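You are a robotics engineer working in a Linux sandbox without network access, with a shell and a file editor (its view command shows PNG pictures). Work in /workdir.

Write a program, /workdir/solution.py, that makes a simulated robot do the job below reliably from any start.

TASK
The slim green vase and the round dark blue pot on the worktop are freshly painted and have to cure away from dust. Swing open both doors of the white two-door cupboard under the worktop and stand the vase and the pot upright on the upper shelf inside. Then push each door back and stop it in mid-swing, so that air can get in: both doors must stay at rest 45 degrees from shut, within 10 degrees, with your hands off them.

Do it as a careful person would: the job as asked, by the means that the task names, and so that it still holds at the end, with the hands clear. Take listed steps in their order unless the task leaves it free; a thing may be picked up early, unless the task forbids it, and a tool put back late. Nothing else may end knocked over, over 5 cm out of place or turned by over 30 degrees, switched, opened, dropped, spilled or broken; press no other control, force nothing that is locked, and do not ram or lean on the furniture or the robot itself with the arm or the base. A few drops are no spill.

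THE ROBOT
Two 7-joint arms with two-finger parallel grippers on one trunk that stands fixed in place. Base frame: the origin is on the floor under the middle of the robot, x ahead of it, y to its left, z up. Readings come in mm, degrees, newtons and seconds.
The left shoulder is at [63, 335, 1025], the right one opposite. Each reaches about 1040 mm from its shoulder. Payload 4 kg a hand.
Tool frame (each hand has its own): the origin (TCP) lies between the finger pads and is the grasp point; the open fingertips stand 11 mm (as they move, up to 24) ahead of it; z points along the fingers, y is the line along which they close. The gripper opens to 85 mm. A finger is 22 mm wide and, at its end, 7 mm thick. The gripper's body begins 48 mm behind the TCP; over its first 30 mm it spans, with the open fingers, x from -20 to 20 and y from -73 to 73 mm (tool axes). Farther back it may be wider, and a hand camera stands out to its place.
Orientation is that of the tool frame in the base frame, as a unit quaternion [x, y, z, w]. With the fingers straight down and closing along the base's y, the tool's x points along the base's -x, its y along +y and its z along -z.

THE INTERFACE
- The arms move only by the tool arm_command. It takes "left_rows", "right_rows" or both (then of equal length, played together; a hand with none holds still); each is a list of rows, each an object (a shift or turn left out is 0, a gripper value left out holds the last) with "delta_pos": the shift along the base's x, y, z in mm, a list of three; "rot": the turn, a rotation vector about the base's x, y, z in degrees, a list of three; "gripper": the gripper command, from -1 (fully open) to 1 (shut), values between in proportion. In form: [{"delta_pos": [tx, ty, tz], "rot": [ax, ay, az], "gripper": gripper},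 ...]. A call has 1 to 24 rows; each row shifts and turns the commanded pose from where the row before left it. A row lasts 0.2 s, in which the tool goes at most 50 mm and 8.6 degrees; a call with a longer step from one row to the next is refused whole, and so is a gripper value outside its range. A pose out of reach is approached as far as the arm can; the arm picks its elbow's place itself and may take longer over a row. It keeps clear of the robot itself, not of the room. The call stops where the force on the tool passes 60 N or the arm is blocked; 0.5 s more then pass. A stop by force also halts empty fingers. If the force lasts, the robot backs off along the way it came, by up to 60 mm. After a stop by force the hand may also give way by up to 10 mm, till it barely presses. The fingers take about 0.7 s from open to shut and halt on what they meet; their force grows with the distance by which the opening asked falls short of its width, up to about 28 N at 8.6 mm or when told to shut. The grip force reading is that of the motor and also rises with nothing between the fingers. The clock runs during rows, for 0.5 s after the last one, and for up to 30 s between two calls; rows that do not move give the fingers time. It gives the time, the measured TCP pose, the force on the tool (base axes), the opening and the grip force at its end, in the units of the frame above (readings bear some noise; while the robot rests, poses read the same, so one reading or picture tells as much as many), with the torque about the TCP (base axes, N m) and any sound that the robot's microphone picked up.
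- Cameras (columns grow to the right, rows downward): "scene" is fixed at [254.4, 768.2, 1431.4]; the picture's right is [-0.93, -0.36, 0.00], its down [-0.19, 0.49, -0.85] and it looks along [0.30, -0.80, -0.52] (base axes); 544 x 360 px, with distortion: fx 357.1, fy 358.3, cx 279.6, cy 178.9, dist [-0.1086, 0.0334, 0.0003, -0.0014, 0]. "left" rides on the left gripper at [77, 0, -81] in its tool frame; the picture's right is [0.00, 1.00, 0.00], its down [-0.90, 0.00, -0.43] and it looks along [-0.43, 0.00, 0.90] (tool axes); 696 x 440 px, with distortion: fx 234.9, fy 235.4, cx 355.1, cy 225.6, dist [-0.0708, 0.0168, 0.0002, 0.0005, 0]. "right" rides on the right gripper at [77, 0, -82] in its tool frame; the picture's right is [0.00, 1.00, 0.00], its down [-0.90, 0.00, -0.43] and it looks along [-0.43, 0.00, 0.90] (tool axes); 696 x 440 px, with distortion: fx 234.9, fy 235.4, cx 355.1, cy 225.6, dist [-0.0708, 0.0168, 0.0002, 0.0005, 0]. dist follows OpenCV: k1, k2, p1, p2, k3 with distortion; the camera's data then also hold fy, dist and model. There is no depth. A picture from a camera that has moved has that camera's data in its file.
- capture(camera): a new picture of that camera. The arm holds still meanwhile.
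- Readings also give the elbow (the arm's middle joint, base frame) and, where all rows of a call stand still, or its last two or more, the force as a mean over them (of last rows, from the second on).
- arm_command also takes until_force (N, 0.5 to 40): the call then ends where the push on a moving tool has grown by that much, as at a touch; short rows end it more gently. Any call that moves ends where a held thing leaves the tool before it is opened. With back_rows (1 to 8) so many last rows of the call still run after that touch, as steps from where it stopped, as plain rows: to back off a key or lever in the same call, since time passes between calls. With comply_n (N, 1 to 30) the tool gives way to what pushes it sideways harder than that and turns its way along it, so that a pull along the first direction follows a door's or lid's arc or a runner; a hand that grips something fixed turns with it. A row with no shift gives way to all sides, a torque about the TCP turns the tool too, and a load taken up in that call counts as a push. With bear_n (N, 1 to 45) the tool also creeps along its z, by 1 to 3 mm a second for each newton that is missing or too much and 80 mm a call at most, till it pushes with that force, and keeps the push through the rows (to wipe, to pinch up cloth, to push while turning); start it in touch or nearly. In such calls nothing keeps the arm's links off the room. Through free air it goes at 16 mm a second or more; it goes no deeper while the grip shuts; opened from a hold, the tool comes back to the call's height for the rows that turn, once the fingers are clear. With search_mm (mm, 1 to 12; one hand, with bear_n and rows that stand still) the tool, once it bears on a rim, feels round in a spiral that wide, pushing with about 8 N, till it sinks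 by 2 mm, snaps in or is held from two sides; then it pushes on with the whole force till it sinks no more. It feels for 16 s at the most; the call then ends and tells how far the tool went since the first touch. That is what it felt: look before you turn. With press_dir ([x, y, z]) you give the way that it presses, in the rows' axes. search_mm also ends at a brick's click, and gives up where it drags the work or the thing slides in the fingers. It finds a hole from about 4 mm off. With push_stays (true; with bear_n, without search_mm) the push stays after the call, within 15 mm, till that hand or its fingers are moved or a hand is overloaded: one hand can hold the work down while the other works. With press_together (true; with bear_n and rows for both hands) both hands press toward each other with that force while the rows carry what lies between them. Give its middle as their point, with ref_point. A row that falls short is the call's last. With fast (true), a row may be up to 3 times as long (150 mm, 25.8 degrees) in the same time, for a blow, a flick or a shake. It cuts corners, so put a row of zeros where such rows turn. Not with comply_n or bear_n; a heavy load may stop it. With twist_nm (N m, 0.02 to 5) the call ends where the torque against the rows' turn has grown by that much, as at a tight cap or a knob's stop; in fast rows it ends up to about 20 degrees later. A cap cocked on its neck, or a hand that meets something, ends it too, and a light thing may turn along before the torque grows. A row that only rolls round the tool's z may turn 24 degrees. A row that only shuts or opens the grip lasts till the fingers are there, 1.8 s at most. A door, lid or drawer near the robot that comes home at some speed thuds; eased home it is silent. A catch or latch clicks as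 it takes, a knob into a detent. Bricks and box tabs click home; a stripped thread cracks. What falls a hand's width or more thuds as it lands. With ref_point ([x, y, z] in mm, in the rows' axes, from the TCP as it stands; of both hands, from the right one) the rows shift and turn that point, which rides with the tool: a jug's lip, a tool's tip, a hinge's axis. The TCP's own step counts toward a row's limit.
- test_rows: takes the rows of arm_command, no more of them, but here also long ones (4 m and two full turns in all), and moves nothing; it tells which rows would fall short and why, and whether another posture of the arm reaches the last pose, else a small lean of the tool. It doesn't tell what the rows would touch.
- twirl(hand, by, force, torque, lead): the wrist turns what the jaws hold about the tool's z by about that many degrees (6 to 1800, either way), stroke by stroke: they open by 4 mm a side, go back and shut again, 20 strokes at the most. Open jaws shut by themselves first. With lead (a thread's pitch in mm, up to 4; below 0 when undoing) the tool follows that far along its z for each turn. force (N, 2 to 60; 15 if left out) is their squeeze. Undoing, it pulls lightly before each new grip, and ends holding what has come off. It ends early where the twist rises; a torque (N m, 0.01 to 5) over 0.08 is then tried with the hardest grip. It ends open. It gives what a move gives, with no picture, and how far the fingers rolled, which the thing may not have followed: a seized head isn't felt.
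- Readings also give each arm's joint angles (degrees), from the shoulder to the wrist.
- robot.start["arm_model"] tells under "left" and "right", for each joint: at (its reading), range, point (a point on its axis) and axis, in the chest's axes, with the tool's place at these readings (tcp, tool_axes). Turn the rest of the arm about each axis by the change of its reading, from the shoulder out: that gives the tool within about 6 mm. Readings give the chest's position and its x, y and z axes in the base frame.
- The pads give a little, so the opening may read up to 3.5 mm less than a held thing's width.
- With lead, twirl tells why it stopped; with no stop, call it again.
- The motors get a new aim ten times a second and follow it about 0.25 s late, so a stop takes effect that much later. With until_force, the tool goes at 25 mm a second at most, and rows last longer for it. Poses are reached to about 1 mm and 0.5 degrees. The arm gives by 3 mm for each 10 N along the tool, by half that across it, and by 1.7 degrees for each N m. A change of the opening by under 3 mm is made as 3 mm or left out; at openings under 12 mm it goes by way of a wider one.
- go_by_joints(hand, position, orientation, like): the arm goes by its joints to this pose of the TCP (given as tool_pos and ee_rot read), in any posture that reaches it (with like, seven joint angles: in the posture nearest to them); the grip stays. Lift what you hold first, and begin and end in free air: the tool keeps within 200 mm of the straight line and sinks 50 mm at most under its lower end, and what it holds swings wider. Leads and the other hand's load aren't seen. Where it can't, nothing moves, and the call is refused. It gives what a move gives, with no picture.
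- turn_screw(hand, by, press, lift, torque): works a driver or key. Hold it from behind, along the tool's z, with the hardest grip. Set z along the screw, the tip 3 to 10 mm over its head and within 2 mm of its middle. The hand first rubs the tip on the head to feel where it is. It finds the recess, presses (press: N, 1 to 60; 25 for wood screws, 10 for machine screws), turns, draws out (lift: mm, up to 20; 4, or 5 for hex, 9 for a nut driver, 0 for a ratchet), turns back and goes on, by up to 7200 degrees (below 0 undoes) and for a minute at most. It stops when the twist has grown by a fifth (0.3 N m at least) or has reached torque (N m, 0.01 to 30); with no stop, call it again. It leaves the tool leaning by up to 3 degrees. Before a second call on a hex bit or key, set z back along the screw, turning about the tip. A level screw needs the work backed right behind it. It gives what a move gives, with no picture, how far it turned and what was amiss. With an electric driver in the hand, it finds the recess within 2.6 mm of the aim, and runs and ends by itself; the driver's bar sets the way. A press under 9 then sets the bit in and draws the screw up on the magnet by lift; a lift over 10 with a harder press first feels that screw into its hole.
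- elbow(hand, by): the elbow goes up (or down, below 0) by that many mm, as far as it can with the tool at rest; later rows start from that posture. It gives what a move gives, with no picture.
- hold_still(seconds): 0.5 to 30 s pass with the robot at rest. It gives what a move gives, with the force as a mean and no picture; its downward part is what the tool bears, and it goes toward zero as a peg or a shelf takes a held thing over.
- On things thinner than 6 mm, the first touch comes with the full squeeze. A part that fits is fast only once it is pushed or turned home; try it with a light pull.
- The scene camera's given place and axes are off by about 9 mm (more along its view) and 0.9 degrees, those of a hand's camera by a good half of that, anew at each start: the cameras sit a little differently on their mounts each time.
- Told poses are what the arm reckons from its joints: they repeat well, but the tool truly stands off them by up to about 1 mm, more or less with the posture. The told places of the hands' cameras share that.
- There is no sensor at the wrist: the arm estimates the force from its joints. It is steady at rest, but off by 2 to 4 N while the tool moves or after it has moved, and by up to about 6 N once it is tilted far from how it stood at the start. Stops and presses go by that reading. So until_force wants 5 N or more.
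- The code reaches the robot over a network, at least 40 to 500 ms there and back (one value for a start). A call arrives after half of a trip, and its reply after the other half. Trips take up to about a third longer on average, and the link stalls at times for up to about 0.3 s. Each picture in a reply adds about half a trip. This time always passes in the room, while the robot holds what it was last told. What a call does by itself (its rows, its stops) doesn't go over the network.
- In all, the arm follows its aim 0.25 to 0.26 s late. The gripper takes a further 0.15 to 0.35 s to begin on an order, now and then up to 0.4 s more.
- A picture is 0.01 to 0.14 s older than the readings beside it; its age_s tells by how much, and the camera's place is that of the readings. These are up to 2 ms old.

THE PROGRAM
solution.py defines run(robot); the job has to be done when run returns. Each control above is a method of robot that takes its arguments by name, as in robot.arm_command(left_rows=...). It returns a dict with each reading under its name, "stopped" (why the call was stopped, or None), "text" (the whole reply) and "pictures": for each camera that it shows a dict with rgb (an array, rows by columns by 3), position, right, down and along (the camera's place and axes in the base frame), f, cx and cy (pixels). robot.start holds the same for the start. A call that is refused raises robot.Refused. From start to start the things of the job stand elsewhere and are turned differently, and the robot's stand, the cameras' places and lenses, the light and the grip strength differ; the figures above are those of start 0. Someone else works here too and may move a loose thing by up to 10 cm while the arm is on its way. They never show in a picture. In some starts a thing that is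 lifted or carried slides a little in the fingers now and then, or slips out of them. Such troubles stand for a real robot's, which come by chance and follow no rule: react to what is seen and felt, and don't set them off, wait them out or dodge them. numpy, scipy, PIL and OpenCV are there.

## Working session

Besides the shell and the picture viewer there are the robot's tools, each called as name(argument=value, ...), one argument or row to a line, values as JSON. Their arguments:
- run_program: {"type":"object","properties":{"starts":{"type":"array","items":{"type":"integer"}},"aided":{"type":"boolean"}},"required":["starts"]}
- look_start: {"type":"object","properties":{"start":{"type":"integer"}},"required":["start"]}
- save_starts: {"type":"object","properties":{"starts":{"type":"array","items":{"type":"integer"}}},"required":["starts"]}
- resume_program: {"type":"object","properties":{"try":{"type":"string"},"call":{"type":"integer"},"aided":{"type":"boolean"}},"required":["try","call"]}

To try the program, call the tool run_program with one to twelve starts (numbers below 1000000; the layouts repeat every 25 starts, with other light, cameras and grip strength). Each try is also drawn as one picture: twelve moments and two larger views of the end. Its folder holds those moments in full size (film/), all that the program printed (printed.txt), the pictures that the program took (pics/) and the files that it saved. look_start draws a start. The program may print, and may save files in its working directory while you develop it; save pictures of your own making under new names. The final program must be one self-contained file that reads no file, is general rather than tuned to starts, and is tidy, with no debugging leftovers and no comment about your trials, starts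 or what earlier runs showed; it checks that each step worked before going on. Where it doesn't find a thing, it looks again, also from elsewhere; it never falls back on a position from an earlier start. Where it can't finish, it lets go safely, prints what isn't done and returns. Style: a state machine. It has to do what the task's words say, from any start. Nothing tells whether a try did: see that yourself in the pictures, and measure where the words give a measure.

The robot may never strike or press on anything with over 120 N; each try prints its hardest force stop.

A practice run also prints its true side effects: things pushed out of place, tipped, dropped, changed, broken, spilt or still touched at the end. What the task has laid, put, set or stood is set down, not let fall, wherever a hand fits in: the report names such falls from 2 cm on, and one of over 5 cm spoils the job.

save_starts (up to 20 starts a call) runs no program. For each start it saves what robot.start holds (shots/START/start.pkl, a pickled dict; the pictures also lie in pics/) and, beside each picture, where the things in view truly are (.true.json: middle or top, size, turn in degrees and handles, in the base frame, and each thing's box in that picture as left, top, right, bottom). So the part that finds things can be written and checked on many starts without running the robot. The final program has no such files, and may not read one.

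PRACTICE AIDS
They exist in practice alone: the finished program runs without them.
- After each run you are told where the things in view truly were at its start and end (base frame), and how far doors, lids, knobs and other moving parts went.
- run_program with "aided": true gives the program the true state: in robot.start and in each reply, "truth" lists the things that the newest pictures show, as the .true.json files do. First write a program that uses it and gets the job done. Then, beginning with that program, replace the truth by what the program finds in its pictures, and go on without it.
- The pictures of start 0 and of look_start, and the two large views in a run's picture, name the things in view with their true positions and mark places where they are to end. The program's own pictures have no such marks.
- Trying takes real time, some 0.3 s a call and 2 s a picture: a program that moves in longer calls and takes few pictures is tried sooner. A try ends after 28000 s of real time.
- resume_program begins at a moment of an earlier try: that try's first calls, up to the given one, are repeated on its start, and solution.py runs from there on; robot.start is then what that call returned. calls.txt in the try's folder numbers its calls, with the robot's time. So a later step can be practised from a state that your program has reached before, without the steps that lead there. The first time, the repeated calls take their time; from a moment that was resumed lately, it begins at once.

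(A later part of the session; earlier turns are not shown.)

run_program(
  starts=[1,2,3,5,6,7,9,10,11,12,13,14],
  aided=true,
)

```text
start 1: the program ran to its end; ended at 376 s after 164 calls; force stops 0; side effects: none; picture: runs/011_start1/film.png
truly, at the start (base frame, mm): left paint cupboard door middle [657.0, 103.0, 490.0], turned to 0.0 degrees (shut 0.0, open 108.0); right paint cupboard door middle [657.0, -345.0, 490.0], turned to 0.0 degrees (shut 0.0, open 108.0); poured vase middle [670.0, -244.0, 945.0], turned -131.0 degrees; marbled pot middle [882.0, -220.0, 920.0], turned -172.0 degrees; kitchen scale tare button middle [784.0, -33.0, 889.0], slid to -0.0 (shut 0.0, open 2.0)
truly, at the end (base frame, mm): left paint cupboard door middle [498.0, 161.0, 490.0], turned to 44.3 degrees (shut 0.0, open 108.0); right paint cupboard door middle [495.0, -406.0, 490.0], turned to 45.4 degrees (shut 0.0, open 108.0)
truly, parts that move: left paint cupboard door turns from 0 (shut) to 108 (open) degrees: 0 at the start, 0 to 96.9 on the way, 44.3 at the end; right paint cupboard door turns from 0 (shut) to 108 (open) degrees: 0 at the start, 0 to 96.1 on the way, 45.4 at the end; kitchen scale tare button slides from 0 (shut) to 2 (open) mm: -0 at the start, -0 to -0 on the way, -0 at the end; top supply chest drawer slides from 0 (shut) to 445 (open) mm: 0 at the start, 0 to 0 on the way, 0 at the end; second supply chest drawer slides from 0 (shut) to 445 (open) mm: 0 at the start, 0 to 0 on the way, 0 at the end

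start 2: the program ran to its end; ended at 339 s after 169 calls; force stops 0; side effects: none; picture: runs/011_start2/film.png
truly, at the start (base frame, mm): left paint cupboard door middle [657.0, 3.0, 490.0], turned to 0.0 degrees (shut 0.0, open 108.0); right paint cupboard door middle [657.0, -445.0, 490.0], turned to 0.0 degrees (shut 0.0, open 108.0); poured vase middle [874.0, -138.0, 945.0], turned -37.0 degrees; marbled pot middle [676.0, -253.0, 920.0], turned -177.0 degrees; kitchen scale tare button middle [784.0, 63.0, 889.0], slid to -0.0 (shut 0.0, open 2.0); kitchen scale middle [870.0, 118.0, 879.0], turned -90.0 degrees; rinse tub middle [830.0, -332.0, 930.0], turned 0.0 degrees
truly, at the end (base frame, mm): left paint cupboard door middle [498.0, 61.0, 490.0], turned to 44.3 degrees (shut 0.0, open 108.0); right paint cupboard door middle [495.0, -505.0, 490.0], turned to 45.2 degrees (shut 0.0, open 108.0)
truly, parts that move: left paint cupboard door turns from 0 (shut) to 108 (open) degrees: 0 at the start, 0 to 96.9 on the way, 44.3 at the end; right paint cupboard door turns from 0 (shut) to 108 (open) degrees: 0 at the start, 0 to 95.6 on the way, 45.2 at the end; kitchen scale tare button slides from 0 (shut) to 2 (open) mm: -0 at the start, -0 to -0 on the way, -0 at the end

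start 3: the program ran to its end; ended at 330 s after 156 calls; force stops 0; side effects: none; picture: runs/011_start3/film.png
truly, at the start (base frame, mm): left paint cupboard door middle [657.0, 403.0, 490.0], turned to 0.0 degrees (shut 0.0, open 108.0); right paint cupboard door middle [657.0, -45.0, 490.0], turned to 0.0 degrees (shut 0.0, open 108.0); poured vase middle [868.0, 221.0, 945.0], turned 60.0 degrees; marbled pot middle [693.0, 250.0, 920.0], turned 0.0 degrees; rinse tub middle [773.0, -50.0, 930.0], turned 0.0 degrees
truly, at the end (base frame, mm): left paint cupboard door middle [497.0, 462.0, 490.0], turned to 44.6 degrees (shut 0.0, open 108.0); right paint cupboard door middle [494.0, -106.0, 490.0], turned to 45.5 degrees (shut 0.0, open 108.0); poured vase middle [758.0, -19.0, 575.0], turned 31.0 degrees; marbled pot middle [783.0, 472.0, 550.0], turned 32.0 degrees
truly, parts that move: left paint cupboard door turns from 0 (shut) to 108 (open) degrees: 0 at the start, 0 to 96.8 on the way, 44.6 at the end; right paint cupboard door turns from 0 (shut) to 108 (open) degrees: 0 at the start, 0 to 96.8 on the way, 45.5 at the end; kitchen scale tare button slides from 0 (shut) to 2 (open) mm: -0 at the start, -0 to -0 on the way, -0 at the end; second supply chest drawer slides from 0 (shut) to 445 (open) mm: 0 at the start, 0 to 0 on the way, 0 at the end; top supply chest drawer slides from 0 (shut) to 445 (open) mm: 0 at the start, 0 to 0 on the way, 0 at the end; third supply chest drawer slides from 0 (shut) to 445 (open) mm: 0 at the start, 0 to 0 on the way, 0 at the end

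start 5: the program ran to its end; ended at 327 s after 155 calls; force stops 0; side effects: none; picture: runs/011_start5/film.png
truly, at the start (base frame, mm): left paint cupboard door middle [757.0, 253.0, 490.0], turned to 0.0 degrees (shut 0.0, open 108.0); right paint cupboard door middle [757.0, -195.0, 490.0], turned to 0.0 degrees (shut 0.0, open 108.0); poured vase middle [779.0, -145.0, 945.0], turned 175.0 degrees; marbled pot middle [793.0, 104.0, 920.0], turned -67.0 degrees
truly, at the end (base frame, mm): left paint cupboard door middle [597.0, 311.0, 490.0], turned to 44.5 degrees (shut 0.0, open 108.0); right paint cupboard door middle [596.0, -254.0, 490.0], turned to 44.8 degrees (shut 0.0, open 108.0); poured vase middle [880.0, -62.0, 575.0], turned 179.0 degrees; top paint cupboard shelf top [1030.0, 29.0, 500.0], turned -90.0 degrees
truly, parts that move: left paint cupboard door turns from 0 (shut) to 108 (open) degrees: 0 at the start, 0 to 96.8 on the way, 44.5 at the end; right paint cupboard door turns from 0 (shut) to 108 (open) degrees: 0 at the start, 0 to 95.6 on the way, 44.8 at the end; kitchen scale tare button slides from 0 (shut) to 2 (open) mm: -0 at the start, -0 to -0 on the way, -0 at the end

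start 6: the program ran to its end; ended at 358 s after 161 calls; force stops 0; side effects: none; picture: runs/011_start6/film.png
truly, at the start (base frame, mm): left paint cupboard door middle [707.0, 303.0, 490.0], turned to 0.0 degrees (shut 0.0, open 108.0); right paint cupboard door middle [707.0, -145.0, 490.0], turned to 0.0 degrees (shut 0.0, open 108.0); poured vase middle [724.0, 59.0, 945.0], turned 122.0 degrees; marbled pot middle [800.0, 195.0, 920.0], turned 0.0 degrees; kitchen scale tare button middle [834.0, 290.0, 889.0], slid to -0.0 (shut 0.0, open 2.0)
truly, at the end (base frame, mm): left paint cupboard door middle [547.0, 361.0, 490.0], turned to 44.5 degrees (shut 0.0, open 108.0); right paint cupboard door middle [545.0, -206.0, 490.0], turned to 45.4 degrees (shut 0.0, open 108.0); poured vase middle [821.0, -63.0, 575.0], turned 116.0 degrees; marbled pot middle [820.0, 192.0, 550.0], turned -31.0 degrees
truly, parts that move: left paint cupboard door turns from 0 (shut) to 108 (open) degrees: 0 at the start, 0 to 96.9 on the way, 44.5 at the end; right paint cupboard door turns from 0 (shut) to 108 (open) degrees: 0 at the start, 0 to 96.4 on the way, 45.4 at the end; kitchen scale tare button slides from 0 (shut) to 2 (open) mm: -0 at the start, -0 to -0 on the way, -0 at the end; top supply chest drawer slides from 0 (shut) to 445 (open) mm: 0 at the start, 0 to 0 on the way, 0 at the end

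start 7: the program ran to its end; ended at 319 s after 161 calls; force stops 0; side effects: none; picture: runs/011_start7/film.png
truly, at the start (base frame, mm): left paint cupboard door middle [757.0, 203.0, 490.0], turned to 0.0 degrees (shut 0.0, open 108.0); right paint cupboard door middle [757.0, -245.0, 490.0], turned to 0.0 degrees (shut 0.0, open 108.0); poured vase middle [804.0, -289.0, 945.0], turned 80.0 degrees; marbled pot middle [850.0, -42.0, 920.0], turned 0.0 degrees
truly, at the end (base frame, mm): left paint cupboard door middle [597.0, 261.0, 490.0], turned to 44.5 degrees (shut 0.0, open 108.0); right paint cupboard door middle [595.0, -305.0, 490.0], turned to 45.3 degrees (shut 0.0, open 108.0); poured vase middle [885.0, 88.0, 575.0], turned 84.0 degrees; marbled pot middle [881.0, -116.0, 550.0], turned -54.0 degrees
truly, parts that move: left paint cupboard door turns from 0 (shut) to 108 (open) degrees: 0 at the start, 0 to 96.9 on the way, 44.5 at the end; right paint cupboard door turns from 0 (shut) to 108 (open) degrees: 0 at the start, 0 to 96.7 on the way, 45.3 at the end; top supply chest drawer slides from 0 (shut) to 445 (open) mm: 0 at the start, 0 to 0 on the way, 0 at the end; kitchen scale tare button slides from 0 (shut) to 2 (open) mm: -0 at the start, -0 to -0 on the way, -0 at the end

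start 9: the program ran to its end; ended at 333 s after 160 calls; force stops 0; side effects: none; picture: runs/011_start9/film.png
truly, at the start (base frame, mm): left paint cupboard door middle [757.0, 253.0, 490.0], turned to 0.0 degrees (shut 0.0, open 108.0); right paint cupboard door middle [757.0, -195.0, 490.0], turned to 0.0 degrees (shut 0.0, open 108.0); poured vase middle [766.0, -45.0, 945.0], turned 173.0 degrees; marbled pot middle [833.0, 146.0, 920.0], turned 20.0 degrees
truly, at the end (base frame, mm): left paint cupboard door middle [597.0, 311.0, 490.0], turned to 44.4 degrees (shut 0.0, open 108.0); right paint cupboard door middle [595.0, -256.0, 490.0], turned to 45.4 degrees (shut 0.0, open 108.0); poured vase middle [883.0, -260.0, 575.0], turned 171.0 degrees
truly, parts that move: left paint cupboard door turns from 0 (shut) to 108 (open) degrees: 0 at the start, 0 to 96.7 on the way, 44.4 at the end; right paint cupboard door turns from 0 (shut) to 108 (open) degrees: 0 at the start, 0 to 96.1 on the way, 45.4 at the end; kitchen scale tare button slides from 0 (shut) to 2 (open) mm: -0 at the start, -0 to -0 on the way, -0 at the end; top supply chest drawer slides from 0 (shut) to 445 (open) mm: 0 at the start, 0 to 0 on the way, 0 at the end; second supply chest drawer slides from 0 (shut) to 445 (open) mm: 0 at the start, 0 to 0 on the way, 0 at the end; third supply chest drawer slides from 0 (shut) to 445 (open) mm: 0 at the start, 0 to 0 on the way, 0 at the end

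start 10: the program ran to its end; ended at 311 s after 152 calls; force stops 0; side effects: none; picture: runs/011_start10/film.png
truly, at the start (base frame, mm): left paint cupboard door middle [757.0, 253.0, 490.0], turned to 0.0 degrees (shut 0.0, open 108.0); right paint cupboard door middle [757.0, -195.0, 490.0], turned to 0.0 degrees (shut 0.0, open 108.0); poured vase middle [761.0, -79.0, 945.0], turned 126.0 degrees; marbled pot middle [850.0, 235.0, 920.0], turned 0.0 degrees
truly, at the end (base frame, mm): left paint cupboard door middle [597.0, 311.0, 490.0], turned to 44.5 degrees (shut 0.0, open 108.0); right paint cupboard door middle [595.0, -256.0, 490.0], turned to 45.4 degrees (shut 0.0, open 108.0); poured vase middle [886.0, 70.0, 575.0], turned 117.0 degrees; marbled pot middle [872.0, 199.0, 550.0], turned 29.0 degrees
truly, parts that move: left paint cupboard door turns from 0 (shut) to 108 (open) degrees: 0 at the start, 0 to 96.6 on the way, 44.5 at the end; right paint cupboard door turns from 0 (shut) to 108 (open) degrees: 0 at the start, 0 to 96.6 on the way, 45.4 at the end; kitchen scale tare button slides from 0 (shut) to 2 (open) mm: -0 at the start, -0 to -0 on the way, -0 at the end

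start 11: the program ran to its end; ended at 356 s after 162 calls; force stops 0; side effects: none; picture: runs/011_start11/film.png
truly, at the start (base frame, mm): left paint cupboard door middle [707.0, 253.0, 490.0], turned to 0.0 degrees (shut 0.0, open 108.0); right paint cupboard door middle [707.0, -195.0, 490.0], turned to 0.0 degrees (shut 0.0, open 108.0); poured vase middle [764.0, -153.0, 945.0], turned 99.0 degrees; marbled pot middle [909.0, -114.0, 920.0], turned 5.0 degrees
truly, at the end (base frame, mm): left paint cupboard door middle [548.0, 311.0, 490.0], turned to 44.3 degrees (shut 0.0, open 108.0); right paint cupboard door middle [546.0, -254.0, 490.0], turned to 44.8 degrees (shut 0.0, open 108.0); poured vase middle [820.0, -116.0, 575.0], turned 102.0 degrees; marbled pot middle [833.0, 63.0, 550.0], turned 44.0 degrees
truly, parts that move: left paint cupboard door turns from 0 (shut) to 108 (open) degrees: 0 at the start, 0 to 96.9 on the way, 44.3 at the end; right paint cupboard door turns from 0 (shut) to 108 (open) degrees: 0 at the start, 0 to 95.7 on the way, 44.8 at the end; top supply chest drawer slides from 0 (shut) to 445 (open) mm: 0 at the start, 0 to 0 on the way, 0 at the end; kitchen scale tare button slides from 0 (shut) to 2 (open) mm: -0 at the start, -0 to -0 on the way, -0 at the end; second supply chest drawer slides from 0 (shut) to 445 (open) mm: 0 at the start, 0 to 0 on the way, 0 at the end

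start 12: the program crashed; ended at 123 s after 55 calls; force stops 0; side effects: none; picture: runs/011_start12/film.png
truly, at the start (base frame, mm): left paint cupboard door middle [707.0, 303.0, 490.0], turned to 0.0 degrees (shut 0.0, open 108.0); right paint cupboard door middle [707.0, -145.0, 490.0], turned to 0.0 degrees (shut 0.0, open 108.0); poured vase middle [719.0, -244.0, 945.0], turned -114.0 degrees; marbled pot middle [800.0, 79.0, 920.0], turned 0.0 degrees
truly, at the end (base frame, mm): left paint cupboard door middle [474.0, 545.0, 490.0], turned to 96.7 degrees (shut 0.0, open 108.0); right paint cupboard door middle [587.0, -175.0, 490.0], turned to 31.9 degrees (shut 0.0, open 108.0); top paint cupboard shelf top [980.0, 79.0, 500.0], turned -90.0 degrees; marbled pot middle [800.0, 79.0, 920.0], turned 0.0 degrees
truly, parts that move: left paint cupboard door turns from 0 (shut) to 108 (open) degrees: 0 at the start, 0 to 96.8 on the way, 96.7 at the end; right paint cupboard door turns from 0 (shut) to 108 (open) degrees: 0 at the start, 0 to 31.9 on the way, 31.9 at the end; kitchen scale tare button slides from 0 (shut) to 2 (open) mm: -0 at the start, -0 to -0 on the way, -0 at the end; top supply chest drawer slides from 0 (shut) to 445 (open) mm: 0 at the start, 0 to 0 on the way, 0 at the end
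Traceback (most recent call last):
  File "solution.py", line 890, in run
    _run(r)
    ~~~~^^^
  File "solution.py", line 809, in run
    Job(robot).run()
    ~~~~~~~~~~~~~~^^
  File "solution.py", line 739, in run
    body.follow(hand, plan.legs["leave"], 20)
    ~~~~~~~~~~~^^^^^^^^^^^^^^^^^^^^^^^^^^^^^^
  File "solution.py", line 623, in follow
    raise Setback(f"the {hand} hand ended {missed:.0f} mm from its goal ({stopped or 'no stop'})")
<run_path>.Setback: the right hand ended 8 mm from its goal (no stop)

start 13: the program ran to its end; ended at 348 s after 166 calls; force stops 0; side effects: mix cup was pushed out of place; picture: runs/011_start13/film.png
truly, at the start (base frame, mm): left paint cupboard door middle [604.0, 325.0, 490.0], turned to 0.0 degrees (shut 0.0, open 108.0); right paint cupboard door middle [921.0, 8.0, 490.0], turned to 0.0 degrees (shut 0.0, open 108.0); poured vase middle [873.0, 355.0, 945.0], turned -8.0 degrees; marbled pot middle [713.0, 267.0, 920.0], turned 104.0 degrees; kitchen scale tare button middle [640.0, 469.0, 889.0], slid to -0.0 (shut 0.0, open 2.0)
truly, at the end (base frame, mm): left paint cupboard door middle [450.0, 253.0, 490.0], turned to 44.3 degrees (shut 0.0, open 108.0); right paint cupboard door middle [849.0, -146.0, 490.0], turned to 44.4 degrees (shut 0.0, open 108.0); poured vase middle [777.0, 328.0, 575.0], turned 35.0 degrees; marbled pot middle [852.0, 239.0, 550.0], turned 89.0 degrees; mixing cup middle [543.0, 589.0, 922.0], turned 7.0 degrees; sponge middle [177.0, 912.0, 886.0]; mixing cup middle [566.0, 693.0, 917.0], turned 45.0 degrees; top supply chest drawer middle [363.0, 829.0, 744.0], slid to 0.0 (shut 0.0, open 445.0)
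truly, parts that move: left paint cupboard door turns from 0 (shut) to 108 (open) degrees: 0 at the start, 0 to 78.7 on the way, 44.3 at the end; right paint cupboard door turns from 0 (shut) to 108 (open) degrees: 0 at the start, 0 to 95.7 on the way, 44.4 at the end; kitchen scale tare button slides from 0 (shut) to 2 (open) mm: -0 at the start, -0 to -0 on the way, -0 at the end; top supply chest drawer slides from 0 (shut) to 445 (open) mm: 0 at the start, 0 to 0 on the way, 0 at the end; second supply chest drawer slides from 0 (shut) to 445 (open) mm: 0 at the start, 0 to 0 on the way, 0 at the end

start 14: the program ran to its end; ended at 360 s after 163 calls; force stops 0; side effects: none; picture: runs/011_start14/film.png
truly, at the start (base frame, mm): left paint cupboard door middle [657.0, 403.0, 490.0], turned to 0.0 degrees (shut 0.0, open 108.0); right paint cupboard door middle [657.0, -45.0, 490.0], turned to 0.0 degrees (shut 0.0, open 108.0); poured vase middle [858.0, -28.0, 945.0], turned 71.0 degrees; marbled pot middle [750.0, 128.0, 920.0], turned 0.0 degrees; rinse tub middle [830.0, -172.0, 930.0], turned 0.0 degrees
truly, at the end (base frame, mm): left paint cupboard door middle [498.0, 461.0, 490.0], turned to 44.3 degrees (shut 0.0, open 108.0); right paint cupboard door middle [495.0, -105.0, 490.0], turned to 45.1 degrees (shut 0.0, open 108.0); poured vase middle [779.0, 163.0, 575.0], turned 66.0 degrees; marbled pot middle [770.0, -46.0, 550.0], turned -17.0 degrees
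truly, parts that move: left paint cupboard door turns from 0 (shut) to 108 (open) degrees: 0 at the start, 0 to 96.9 on the way, 44.3 at the end; right paint cupboard door turns from 0 (shut) to 108 (open) degrees: 0 at the start, 0 to 95.4 on the way, 45.1 at the end; kitchen scale tare button slides from 0 (shut) to 2 (open) mm: -0 at the start, -0 to -0 on the way, -0 at the end
```

```bash
cd /workdir && wc -l src/* dev/*.py && cat src/10_head.py src/20_model.py
```

```text
  128 src/10_head.py
  298 src/20_model.py
  134 src/30_ways.py
    5 src/40_vision.py
  103 src/50_moves.py
  141 src/60_job.py
    4 dev/build.py
   21 dev/cam.py
   56 dev/fake.py
   38 dev/kin.py
   38 dev/lib.py
    8 dev/mont.py
   86 dev/wrap.py
 1060 total
"""Put the vase and the pot on the upper shelf of the cupboard and leave both doors at 45 degrees.

The job is a state machine (class Job). Cameras give the place of the cupboard, its doors and
the things; a model of the arms and the room chooses grips and routes that keep clear of
everything else. Lengths are in mm and angles in degrees. A tool pose is the row
[x, y, z, yaw, pitch]: the fingers head along yaw, dip by pitch and close along a level line.
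"""
from dataclasses import dataclass, field

import cv2
import numpy as np
from scipy.optimize import least_squares, minimize
from scipy.spatial.transform import Rotation, Slerp

HANDS = ("left", "right")
SIDE = {"left": 1, "right": -1}

# The furniture, in the cupboard's frame: the origin is on the floor under the seam between the
# door faces, u points into the cupboard, v to the left and z up.
HINGE_V = 449.0
DOOR_WIDTH, DOOR_THICK, DOOR_BOTTOM, DOOR_TOP = 447.0, 18.0, 152.0, 827.0
HANDLE_ALONG, HANDLE_OUT, HANDLE_Z = 402.5, 38.0, 710.0
TOP_FRONT, TOP_END, TOP_UNDER, TOP_Z = -28.0, 451.0, 830.0, 870.0
SHELF_FRONT, SHELF_Z, CEILING_Z, INNER_V = 35.0, 500.0, 812.0, 431.0
BACK_WALL, SIDE_WALL = 570.0, -870.0
PLATE = ([-110, -455, 700], [170, 455, 740])

AJAR, WIDE_OPEN, AIRING = 32.0, 96.0, 45.0
FULL_OPENING = 85.0


@dataclass(frozen=True)
class Kind:
    """A round thing's outline and the way that it is held."""
    name: str
    levels: tuple       # heights above its foot
    radii: tuple        # its radius at these heights
    grip_height: float
    grip_aside: float   # from its axis to the TCP, along the closing line
    grip_short: float   # how far the TCP stays behind the gripped spot
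    pitches: tuple
    opening: float
    held_width: tuple

    @property
    def height(self):
        return self.levels[-1]

    @property
    def radius(self):
        return max(self.radii)


VASE = Kind("vase", (0, 45, 52, 94, 125, 134, 151), (24.5, 32, 32.3, 24.5, 19, 18, 21.5),
            grip_height=130, grip_aside=0, grip_short=6, pitches=(18, 34), opening=85, held_width=(28, 52))
POT = Kind("pot", (0, 5, 15, 33, 73, 100), (46, 53, 61.5, 64, 61.5, 59.5),
           grip_height=90, grip_aside=58, grip_short=0, pitches=(38, 43), opening=40, held_width=(3, 18))


class Setback(Exception):
    """A step did not work."""


def heading(yaw):
    yaw = np.radians(yaw)
    return np.stack([np.cos(yaw), np.sin(yaw)], -1)


def turned(xy, yaw):
    c, s = np.cos(np.radians(yaw)), np.sin(np.radians(yaw))
    return np.stack([c * xy[..., 0] - s * xy[..., 1], s * xy[..., 0] + c * xy[..., 1]], -1)


def columns(*values):
    return np.stack(np.broadcast_arrays(*values), -1).astype(float)


def tool_axes(pose):
    """Rotation matrices of tool poses; the camera is on top."""
    yaw, pitch = np.radians(pose[..., 3]), np.radians(pose[..., 4])
    z = columns(np.cos(yaw) * np.cos(pitch), np.sin(yaw) * np.cos(pitch), -np.sin(pitch))
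    y = columns(np.sin(yaw), -np.cos(yaw), 0)
    return np.stack([np.cross(y, z), y, z], -1)


def shifted(pose, back=0.0, up=0.0):
    """The pose drawn back along the fingers and raised."""
    pose = np.array(pose, float)
    pose[..., :3] -= np.asarray(back)[..., None] * tool_axes(pose)[..., 2]
    pose[..., 2] += up
    return pose


def between(start, end, steps):
    """Poses (candidates, steps, 5) on the line from start, left out, to end."""
    share = np.linspace(0, 1, steps + 1)[1:, None]
    return start[:, None] + share * (end - start)[:, None]


@dataclass
class Cupboard:
    """Where the cupboard stands in the base frame."""
    x: float
    y: float
    yaw: float

    def to_base(self, points):
        points = np.array(points, float)
        points[..., :2] = turned(points[..., :2], self.yaw) + [self.x, self.y]
        return points

    def from_base(self, points):
        points = np.array(points, float)
        points[..., :2] = turned(points[..., :2] - [self.x, self.y], -self.yaw)
        return points

    def door_yaw(self, door, angle):
        """The heading that meets a door's outer face squarely."""
        return self.yaw - SIDE[door] * angle

    def door_point(self, door, angle, along, inward, z):
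        """A point given by its distance from the hinge and its depth behind the outer face."""
        side, a = SIDE[door], np.radians(angle)
        u = inward * np.cos(a) - along * np.sin(a)
        v = side * (HINGE_V - along * np.cos(a) - inward * np.sin(a))
        return self.to_base(columns(u, v, z))


# ---------------------------------------------------------------- the arms and the room

class Arm:
    """Kinematics of one arm, for many postures at once."""

    def __init__(self, start, hand):
        model = start["arm_model"][hand]
        chest_axes, chest = np.array(start["chest axes"]), np.array(start["chest position"])
        self.at, self.range = np.array(model["at"]), np.array(model["range"])
        self.points = np.array(model["point"]) @ chest_axes + chest
        axes = np.array(model["axis"]) @ chest_axes
        self.axes = axes / np.linalg.norm(axes, axis=1, keepdims=True)
        self.cross = np.array([np.cross(np.eye(3), axis) for axis in self.axes])
        self.tcp = np.array(model["tcp"]) @ chest_axes + chest
        self.tool = Rotation.from_matrix(chest_axes.T @ np.array(model["tool_axes"]).T).as_matrix()

    def forward(self, q):
        """TCPs, tool axes, joint points and joint axes."""
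        turn = np.radians(q - self.at)[..., None, None]
        steps = np.eye(3) + np.sin(turn) * self.cross + (1 - np.cos(turn)) * (self.cross @ self.cross)
        rot, shift = np.tile(np.eye(3), (len(q), 1, 1)), np.zeros((len(q), 3))
        points, axes = np.empty((2, len(q), 7, 3))
        for i in range(7):
            points[:, i], axes[:, i] = rot @ self.points[i] + shift, rot @ self.axes[i]
            rot = rot @ steps[:, i]
            shift = points[:, i] - rot @ self.points[i]
        return rot @ self.tcp + shift, rot @ self.tool, points, axes

    def inverse(self, pose, q, rounds):
        """Moves postures to poses by the least joint motion, as the robot does. Tells which got there."""
        goal = tool_axes(pose)
        for i in range(rounds + 1):
            tcp, rot, points, axes = self.forward(q)
            twist = Rotation.from_matrix(goal @ rot.transpose(0, 2, 1)).as_rotvec()
            error = np.concatenate([pose[:, :3] - tcp, 300 * twist], 1)
            if i == rounds:
                return q, np.linalg.norm(error, axis=1) < 2
            jacobian = np.concatenate([np.cross(axes, tcp[:, None] - points), 300 * axes], 2)
            gram = jacobian.transpose(0, 2, 1) @ jacobian + 100 * np.eye(6)
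            step = np.degrees(jacobian @ np.linalg.solve(gram, error[..., None]))[..., 0]
            step *= np.minimum(1, 25 / (np.abs(step).max(1, keepdims=True) + 1e-9))
            q = np.clip(q + step, self.range[:, 0], self.range[:, 1])

    def slack(self, q):
        return np.minimum(q - self.range[:, 0], self.range[:, 1] - q).min(1)

    def body(self, q, opening, load=None):
        """The arm, the hand and what it holds as balls: {part: (centres, radii)}."""
        tcp, rot, points, axes = self.forward(q)
        shoulder, elbow, wrist = points[:, 1], points[:, 3], points[:, 5]
        upper = [(shoulder + t * (elbow - shoulder), 52) for t in (0.3, 0.47, 0.64, 0.82)]
        upper += [(elbow + s * 30 * axes[:, 3], 52) for s in (-1, 1)]
        lower = [(elbow + t * (wrist - elbow), 46) for t in (0.22, 0.42, 0.62, 0.81)]
        lower += [(wrist + s * 24 * axes[:, 5], 42) for s in (-1, 1)]
        parts = {name: (np.stack([c for c, _ in balls], 1), np.array([r for _, r in balls], float))
                 for name, balls in (("upper", upper), ("lower", lower))}
        half = opening / 2
        hand = [(0, 0, z, 45) for z in (-265, -225, -185, -150, -112)]
        hand += [(-42, 0, -105, 24), (58, -26, -150, 22), (58, 26, -150, 22), (83, 0, -91, 21), (0, 0, -70, 24)]
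        hand += [(0, s * (43 + half / 4), -68, 21) for s in (-1, 1)]
        fingers = [(0, s * (half + y), z, r) for s in (-1, 1) for y, z, r in ((18, -32, 17), (5, -6, 12), (3, 12, 12))]
        for name, balls in (("hand", np.array(hand)), ("fingers", np.array(fingers))):
            parts[name] = (tcp[:, None] + balls[:, :3] @ rot.transpose(0, 2, 1), balls[:, 3])
        if load is not None:
            kind, offset = load
            balls = thing_balls(kind)
            parts["load"] = ((tcp + rot @ offset)[:, None] + balls[:, :3], balls[:, 3])
        return parts


def thing_balls(kind):
    """A standing thing as balls [x, y, z, radius] over its foot."""
    if kind.radius < 40:
        heights = np.linspace(kind.radii[0], kind.height - 18, 5)
        return columns(0, 0, heights, np.interp(heights, kind.levels, kind.radii) + 2)
    ring = (kind.radius - 21) * heading(np.arange(0, 360, 36))
    return np.vstack([columns(*ring.T, z, 22) for z in (22, kind.height - 20)])


def box_distance(points, low, high):
    beyond = np.maximum(np.asarray(low, float) - points, points - np.asarray(high, float))
    outside = np.maximum(beyond, 0)
    return np.sqrt(np.einsum("...i,...i", outside, outside)) + np.minimum(beyond.max(-1), 0)


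def column_distance(points, foot, radius, height):
    aside = np.hypot(points[..., 0] - foot[0], points[..., 1] - foot[1]) - radius
    above = np.abs(points[..., 2] - foot[2] - height / 2) - height / 2
    return np.hypot(np.maximum(aside, 0), np.maximum(above, 0)) + np.minimum(np.maximum(aside, above), 0)


@dataclass
class Leg:
    """A stretch of a tool's way, for many candidates at once, and what holds along it."""
    name: str
    poses: np.ndarray = None
    opening: float = FULL_OPENING
    load: tuple = None           # a kind and the place of its foot in the tool's frame
    door: tuple = None           # the door that moves along and its angle at each pose
    touch: dict = field(default_factory=dict)   # solid: the parts that may meet it
    over_worktop: bool = False


class Room:
    """What is known of the surroundings, and how much room a posture leaves."""

    WANTED = {"upper": 70.0, "lower": 60.0, "hand": 28.0, "fingers": 16.0, "load": 18.0}
    FAR = 4000
    FURNITURE = {
        "worktop": ([TOP_FRONT, -TOP_END, TOP_UNDER], [FAR, FAR, TOP_Z]),
        "ceiling": ([DOOR_THICK, -HINGE_V, CEILING_Z], [FAR, HINGE_V, TOP_Z - 1]),
        "shelf": ([SHELF_FRONT, -HINGE_V, 0], [FAR, HINGE_V, SHELF_Z]),
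        "left side": ([0, INNER_V, 0], [FAR, FAR, TOP_UNDER]),
        "drawer knobs": ([-30, HINGE_V + 100, 0], [FAR, FAR, TOP_UNDER]),
        "right side": ([0, -HINGE_V, 0], [FAR, -INNER_V, TOP_UNDER]),
    }
    ABOVE_WORKTOP = ([TOP_FRONT - 12, -TOP_END, TOP_Z], [FAR, FAR, TOP_Z + 190])
    STAND = {"plate": PLATE, "column": ([-80, -80, 0], [80, 80, 700]), "mast": ([-120, -40, 740], [-10, 40, 1430]),
             "mast head": ([-120, -100, 1430], [70, 100, 1650])}

    def __init__(self, arms):
        self.arms = arms
        self.cupboard = None
        self.doors = {door: 0.0 for door in HANDS}
        self.things = {}        # kind: its foot
        self.clutter = None     # a function from points to their distance from other things on the worktop
        self.postures = {}

    def distances(self, hand, points, leg, step):
        """Yields each solid's name and the points' distances from it."""
        local = self.cupboard.from_base(points)
        for name, (low, high) in self.FURNITURE.items():
            yield name, box_distance(local, low, high)
        yield "walls", np.minimum(BACK_WALL - local[..., 0], local[..., 1] - SIDE_WALL)
        if not leg.over_worktop:
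            yield "clutter", box_distance(local, *self.ABOVE_WORKTOP)
        elif self.clutter is not None:
            yield "clutter", self.clutter(local)
        for door, side in SIDE.items():
            angle = leg.door[1][step] if leg.door and leg.door[0] == door else self.doors[door]
            flat = turned(columns(local[..., 0], HINGE_V - side * local[..., 1]), -angle)
            on_door = columns(flat[..., 0], flat[..., 1], local[..., 2])
            yield door + " door", box_distance(on_door, [0, 0, DOOR_BOTTOM], [DOOR_THICK, DOOR_WIDTH, DOOR_TOP])
            yield door + " handle", box_distance(on_door, [-HANDLE_OUT - 6, HANDLE_ALONG - 6, HANDLE_Z - 75],
                                                 [0, HANDLE_ALONG + 6, HANDLE_Z + 75])
        for kind, foot in self.things.items():
            yield kind.name, column_distance(points, foot, kind.radius, kind.height)
        for name, (low, high) in self.STAND.items():
            yield name, box_distance(points, low, high)
        for owner, arm in self.arms.items():
            foot = [*arm.points[0, :2], PLATE[1][2]]
            yield "own base" if owner == hand else "other base", column_distance(points, foot, 62, 340)

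    def margin(self, hand, q, leg, step=0):
        """Per posture: 1 with all the room that is wanted, 0 at a touch or at a joint's end."""
        arm = self.arms[hand]
        parts = arm.body(q, leg.opening, leg.load)
        points = np.concatenate([c for c, _ in parts.values()], 1)
        radii = np.concatenate([r for _, r in parts.values()])
        names = np.concatenate([[name] * len(r) for name, (_, r) in parts.items()])
        nearest = np.full(points.shape[:2], np.inf)
        for solid, distance in self.distances(hand, points, leg, step):
            exempt = ("upper",) if solid == "own base" else leg.touch.get(solid, ())
            distance[:, np.isin(names, exempt)] = np.inf
            np.minimum(nearest, distance, out=nearest)
        other = HANDS[hand == "left"]
        other_body = self.arms[other].body(self.postures[other][None], FULL_OPENING)
        centres = np.concatenate([other_body[part][0][0] for part in ("upper", "lower", "hand")])
        sizes = np.concatenate([other_body[part][1] for part in ("upper", "lower", "hand")]) + 25
        squares = (points ** 2).sum(-1)[..., None] + (centres ** 2).sum(-1) - 2 * points @ centres.T
        np.minimum(nearest, (np.sqrt(np.maximum(squares, 0)) - sizes).min(-1), out=nearest)
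        ahead = ~np.isin(names, ("upper", "lower"))
        for centre in parts["upper"][0].transpose(1, 0, 2)[:4]:
            nearest[:, ahead] = np.minimum(nearest[:, ahead],
                                           np.linalg.norm(points[:, ahead] - centre[:, None], axis=-1) - 65)
        wanted = np.array([self.WANTED[name] for name in names])
        return np.minimum(((nearest - radii) / wanted).min(1), arm.slack(q) / 16)


@dataclass
class Plan:
    hand: str
    choice: dict        # the chosen value of each free parameter
    legs: dict          # name: poses (steps, 5)
    posture: np.ndarray
    margin: float
    merit: float


class Planner:
    """Tries many ways of doing a move in the room model and keeps the one with the most room."""

    LEAST_MARGIN = 0.3
    USUAL_POSTURES = (np.array([-110, -15, -80, 40, -90, -100, -130]), np.array([110, 95, 80, 135, 90, 100, 130]))

    def __init__(self, room):
        self.room = room
        self.random = np.random.default_rng(0)

    def follow(self, hand, legs, q):
        """The least margin that each candidate has along its legs, from the posture q on."""
        arm = self.room.arms[hand]
        margin, alive = np.ones(len(q)), np.arange(len(q))
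        for leg in legs:
            for step in range(leg.poses.shape[1]):
                if not len(alive):
                    break
                after, reached = arm.inverse(leg.poses[alive, step], q, 3)
                smooth = (30 - np.abs(after - q).max(1)) / 14
                here = np.minimum(self.room.margin(hand, after, leg, step), smooth)
                margin[alive] = np.minimum(margin[alive], np.where(reached, here, 0))
                keep = margin[alive] > self.LEAST_MARGIN / 2
                alive, q = alive[keep], after[keep]
        return margin

    def search(self, hand, way, bounds, from_here=False, count=500, rounds=4):
        """way(**parameters) gives legs and a cost. The arm's posture at the first pose is free unless from_here."""
        arm, now = self.room.arms[hand], self.room.postures[hand]
        low, high = np.array(list(bounds.values()), float).T
        values, seeds = np.empty((0, len(low))), np.empty((0, 7))
        for turn in range(rounds):
            fresh = count if turn == 0 else count // 5
            parents = self.random.integers(len(values), size=count - fresh) if turn else np.arange(0)
            spread = 0.16 * 0.7 ** turn
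            bred = values[parents] + spread * (high - low) * self.random.normal(size=(len(parents), len(low)))
            values = np.vstack([values, bred.clip(low, high), self.random.uniform(low, high, (fresh, len(low)))])
            seeds = np.vstack([seeds, seeds[parents] + 80 * spread * self.random.normal(size=(len(parents), 7)),
                               self.random.uniform(*self.USUAL_POSTURES, (fresh, 7))])
            legs, cost = way(**dict(zip(bounds, values.T)))
            if from_here:
                seeds = np.tile(now, (len(values), 1))
            else:
                seeds, _ = arm.inverse(legs[0].poses[:, 0], seeds, 16)
            margin = self.follow(hand, legs, seeds)
            merit = margin - cost - np.abs(seeds - now).mean(1) / 800 - (margin < self.LEAST_MARGIN)
            best = np.argsort(-merit)[:20]
            values, seeds = values[best], seeds[best]
        top = best[0]
        return Plan(hand, dict(zip(bounds, values[0])), {leg.name: leg.poses[top] for leg in legs},
                    seeds[0], margin[top], merit[top])

    def best(self, what, options, good=0.6, **settings):
        """The best plan among options (hand, way, bounds); the search ends at a plan with a good margin."""
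        found = []
        for count in (400, 1500):
            for hand, way, bounds in options:
                found.append(self.search(hand, way, bounds, count=count, **settings))
                plan = max(found, key=lambda p: p.merit)
                if plan.merit >= good:
                    return plan
            if plan.margin >= 1.5 * self.LEAST_MARGIN:
                break
        if plan.margin < self.LEAST_MARGIN:
            raise Setback(f"there is no clear way to {what}")
        return plan

    def stretch_margin(self, hand, starts, ends, leg):
        """The least margin on straight stretches through joint space."""
        steps = int(np.abs(ends - starts).max() / 4) + 2
        margin, alive = np.full(len(starts), np.inf), np.arange(len(starts))
        shares = np.linspace(0, 1, steps)
        for some in (shares[i::4] for i in range(min(4, steps))):
            if len(alive):
                q = starts[alive, None] + some[:, None] * (ends - starts)[alive, None]
                here = self.room.margin(hand, q.reshape(-1, 7), leg).reshape(len(alive), -1).min(1)
                margin[alive] = np.minimum(margin[alive], here)
                alive = alive[margin[alive] > 0]
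        return margin

    def route(self, hand, goal, leg, direct=True):
        """Postures that lead from the present one to the goal on straight stretches with room to spare."""
        start, limits = self.room.postures[hand], self.room.arms[hand].range
        at_ends = self.room.margin(hand, np.array([start, goal]), leg).min()
        need = min(0.9, 0.85 * at_ends)
        if direct and self.stretch_margin(hand, start[None], goal[None], leg)[0] >= need:
            return [goal]
        trees = [[[start]], [[goal]]]
        for turn in range(8):
            tips = [np.array([branch[-1] for branch in tree]) for tree in trees]
            a, b = (tip[self.random.integers(len(tip), size=300)] for tip in tips)
            spread = self.random.uniform(8, 45, (300, 1))
            vias = a + self.random.uniform(0, 1, (300, 1)) * (b - a) + spread * self.random.normal(size=(300, 7))
            vias = vias.clip(limits[:, 0] + 16, limits[:, 1] - 16)
            vias = vias[self.room.margin(hand, vias, leg) >= max(need, 0.9)][:70]
            if not len(vias):
                continue
            parents = [np.abs(vias[:, None] - tip).max(-1).argmin(1) for tip in tips]
            joined = [self.stretch_margin(hand, tip[parent], vias, leg) >= need for tip, parent in zip(tips, parents)]
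            routes = [trees[0][parents[0][i]] + [vias[i]] + trees[1][parents[1][i]][::-1]
                      for i in np.flatnonzero(joined[0] & joined[1])]
            if routes:
                return min(routes, key=lambda r: np.linalg.norm(np.diff(r, axis=0), axis=1).sum())[1:]
            for tree, parent, free in zip(trees, parents, joined):
                tree += [tree[parent[i]] + [vias[i]] for i in np.flatnonzero(free)]
            need = max(0.9 * need, min(need, self.LEAST_MARGIN))
        raise Setback(f"the {hand} arm has no clear route")
```

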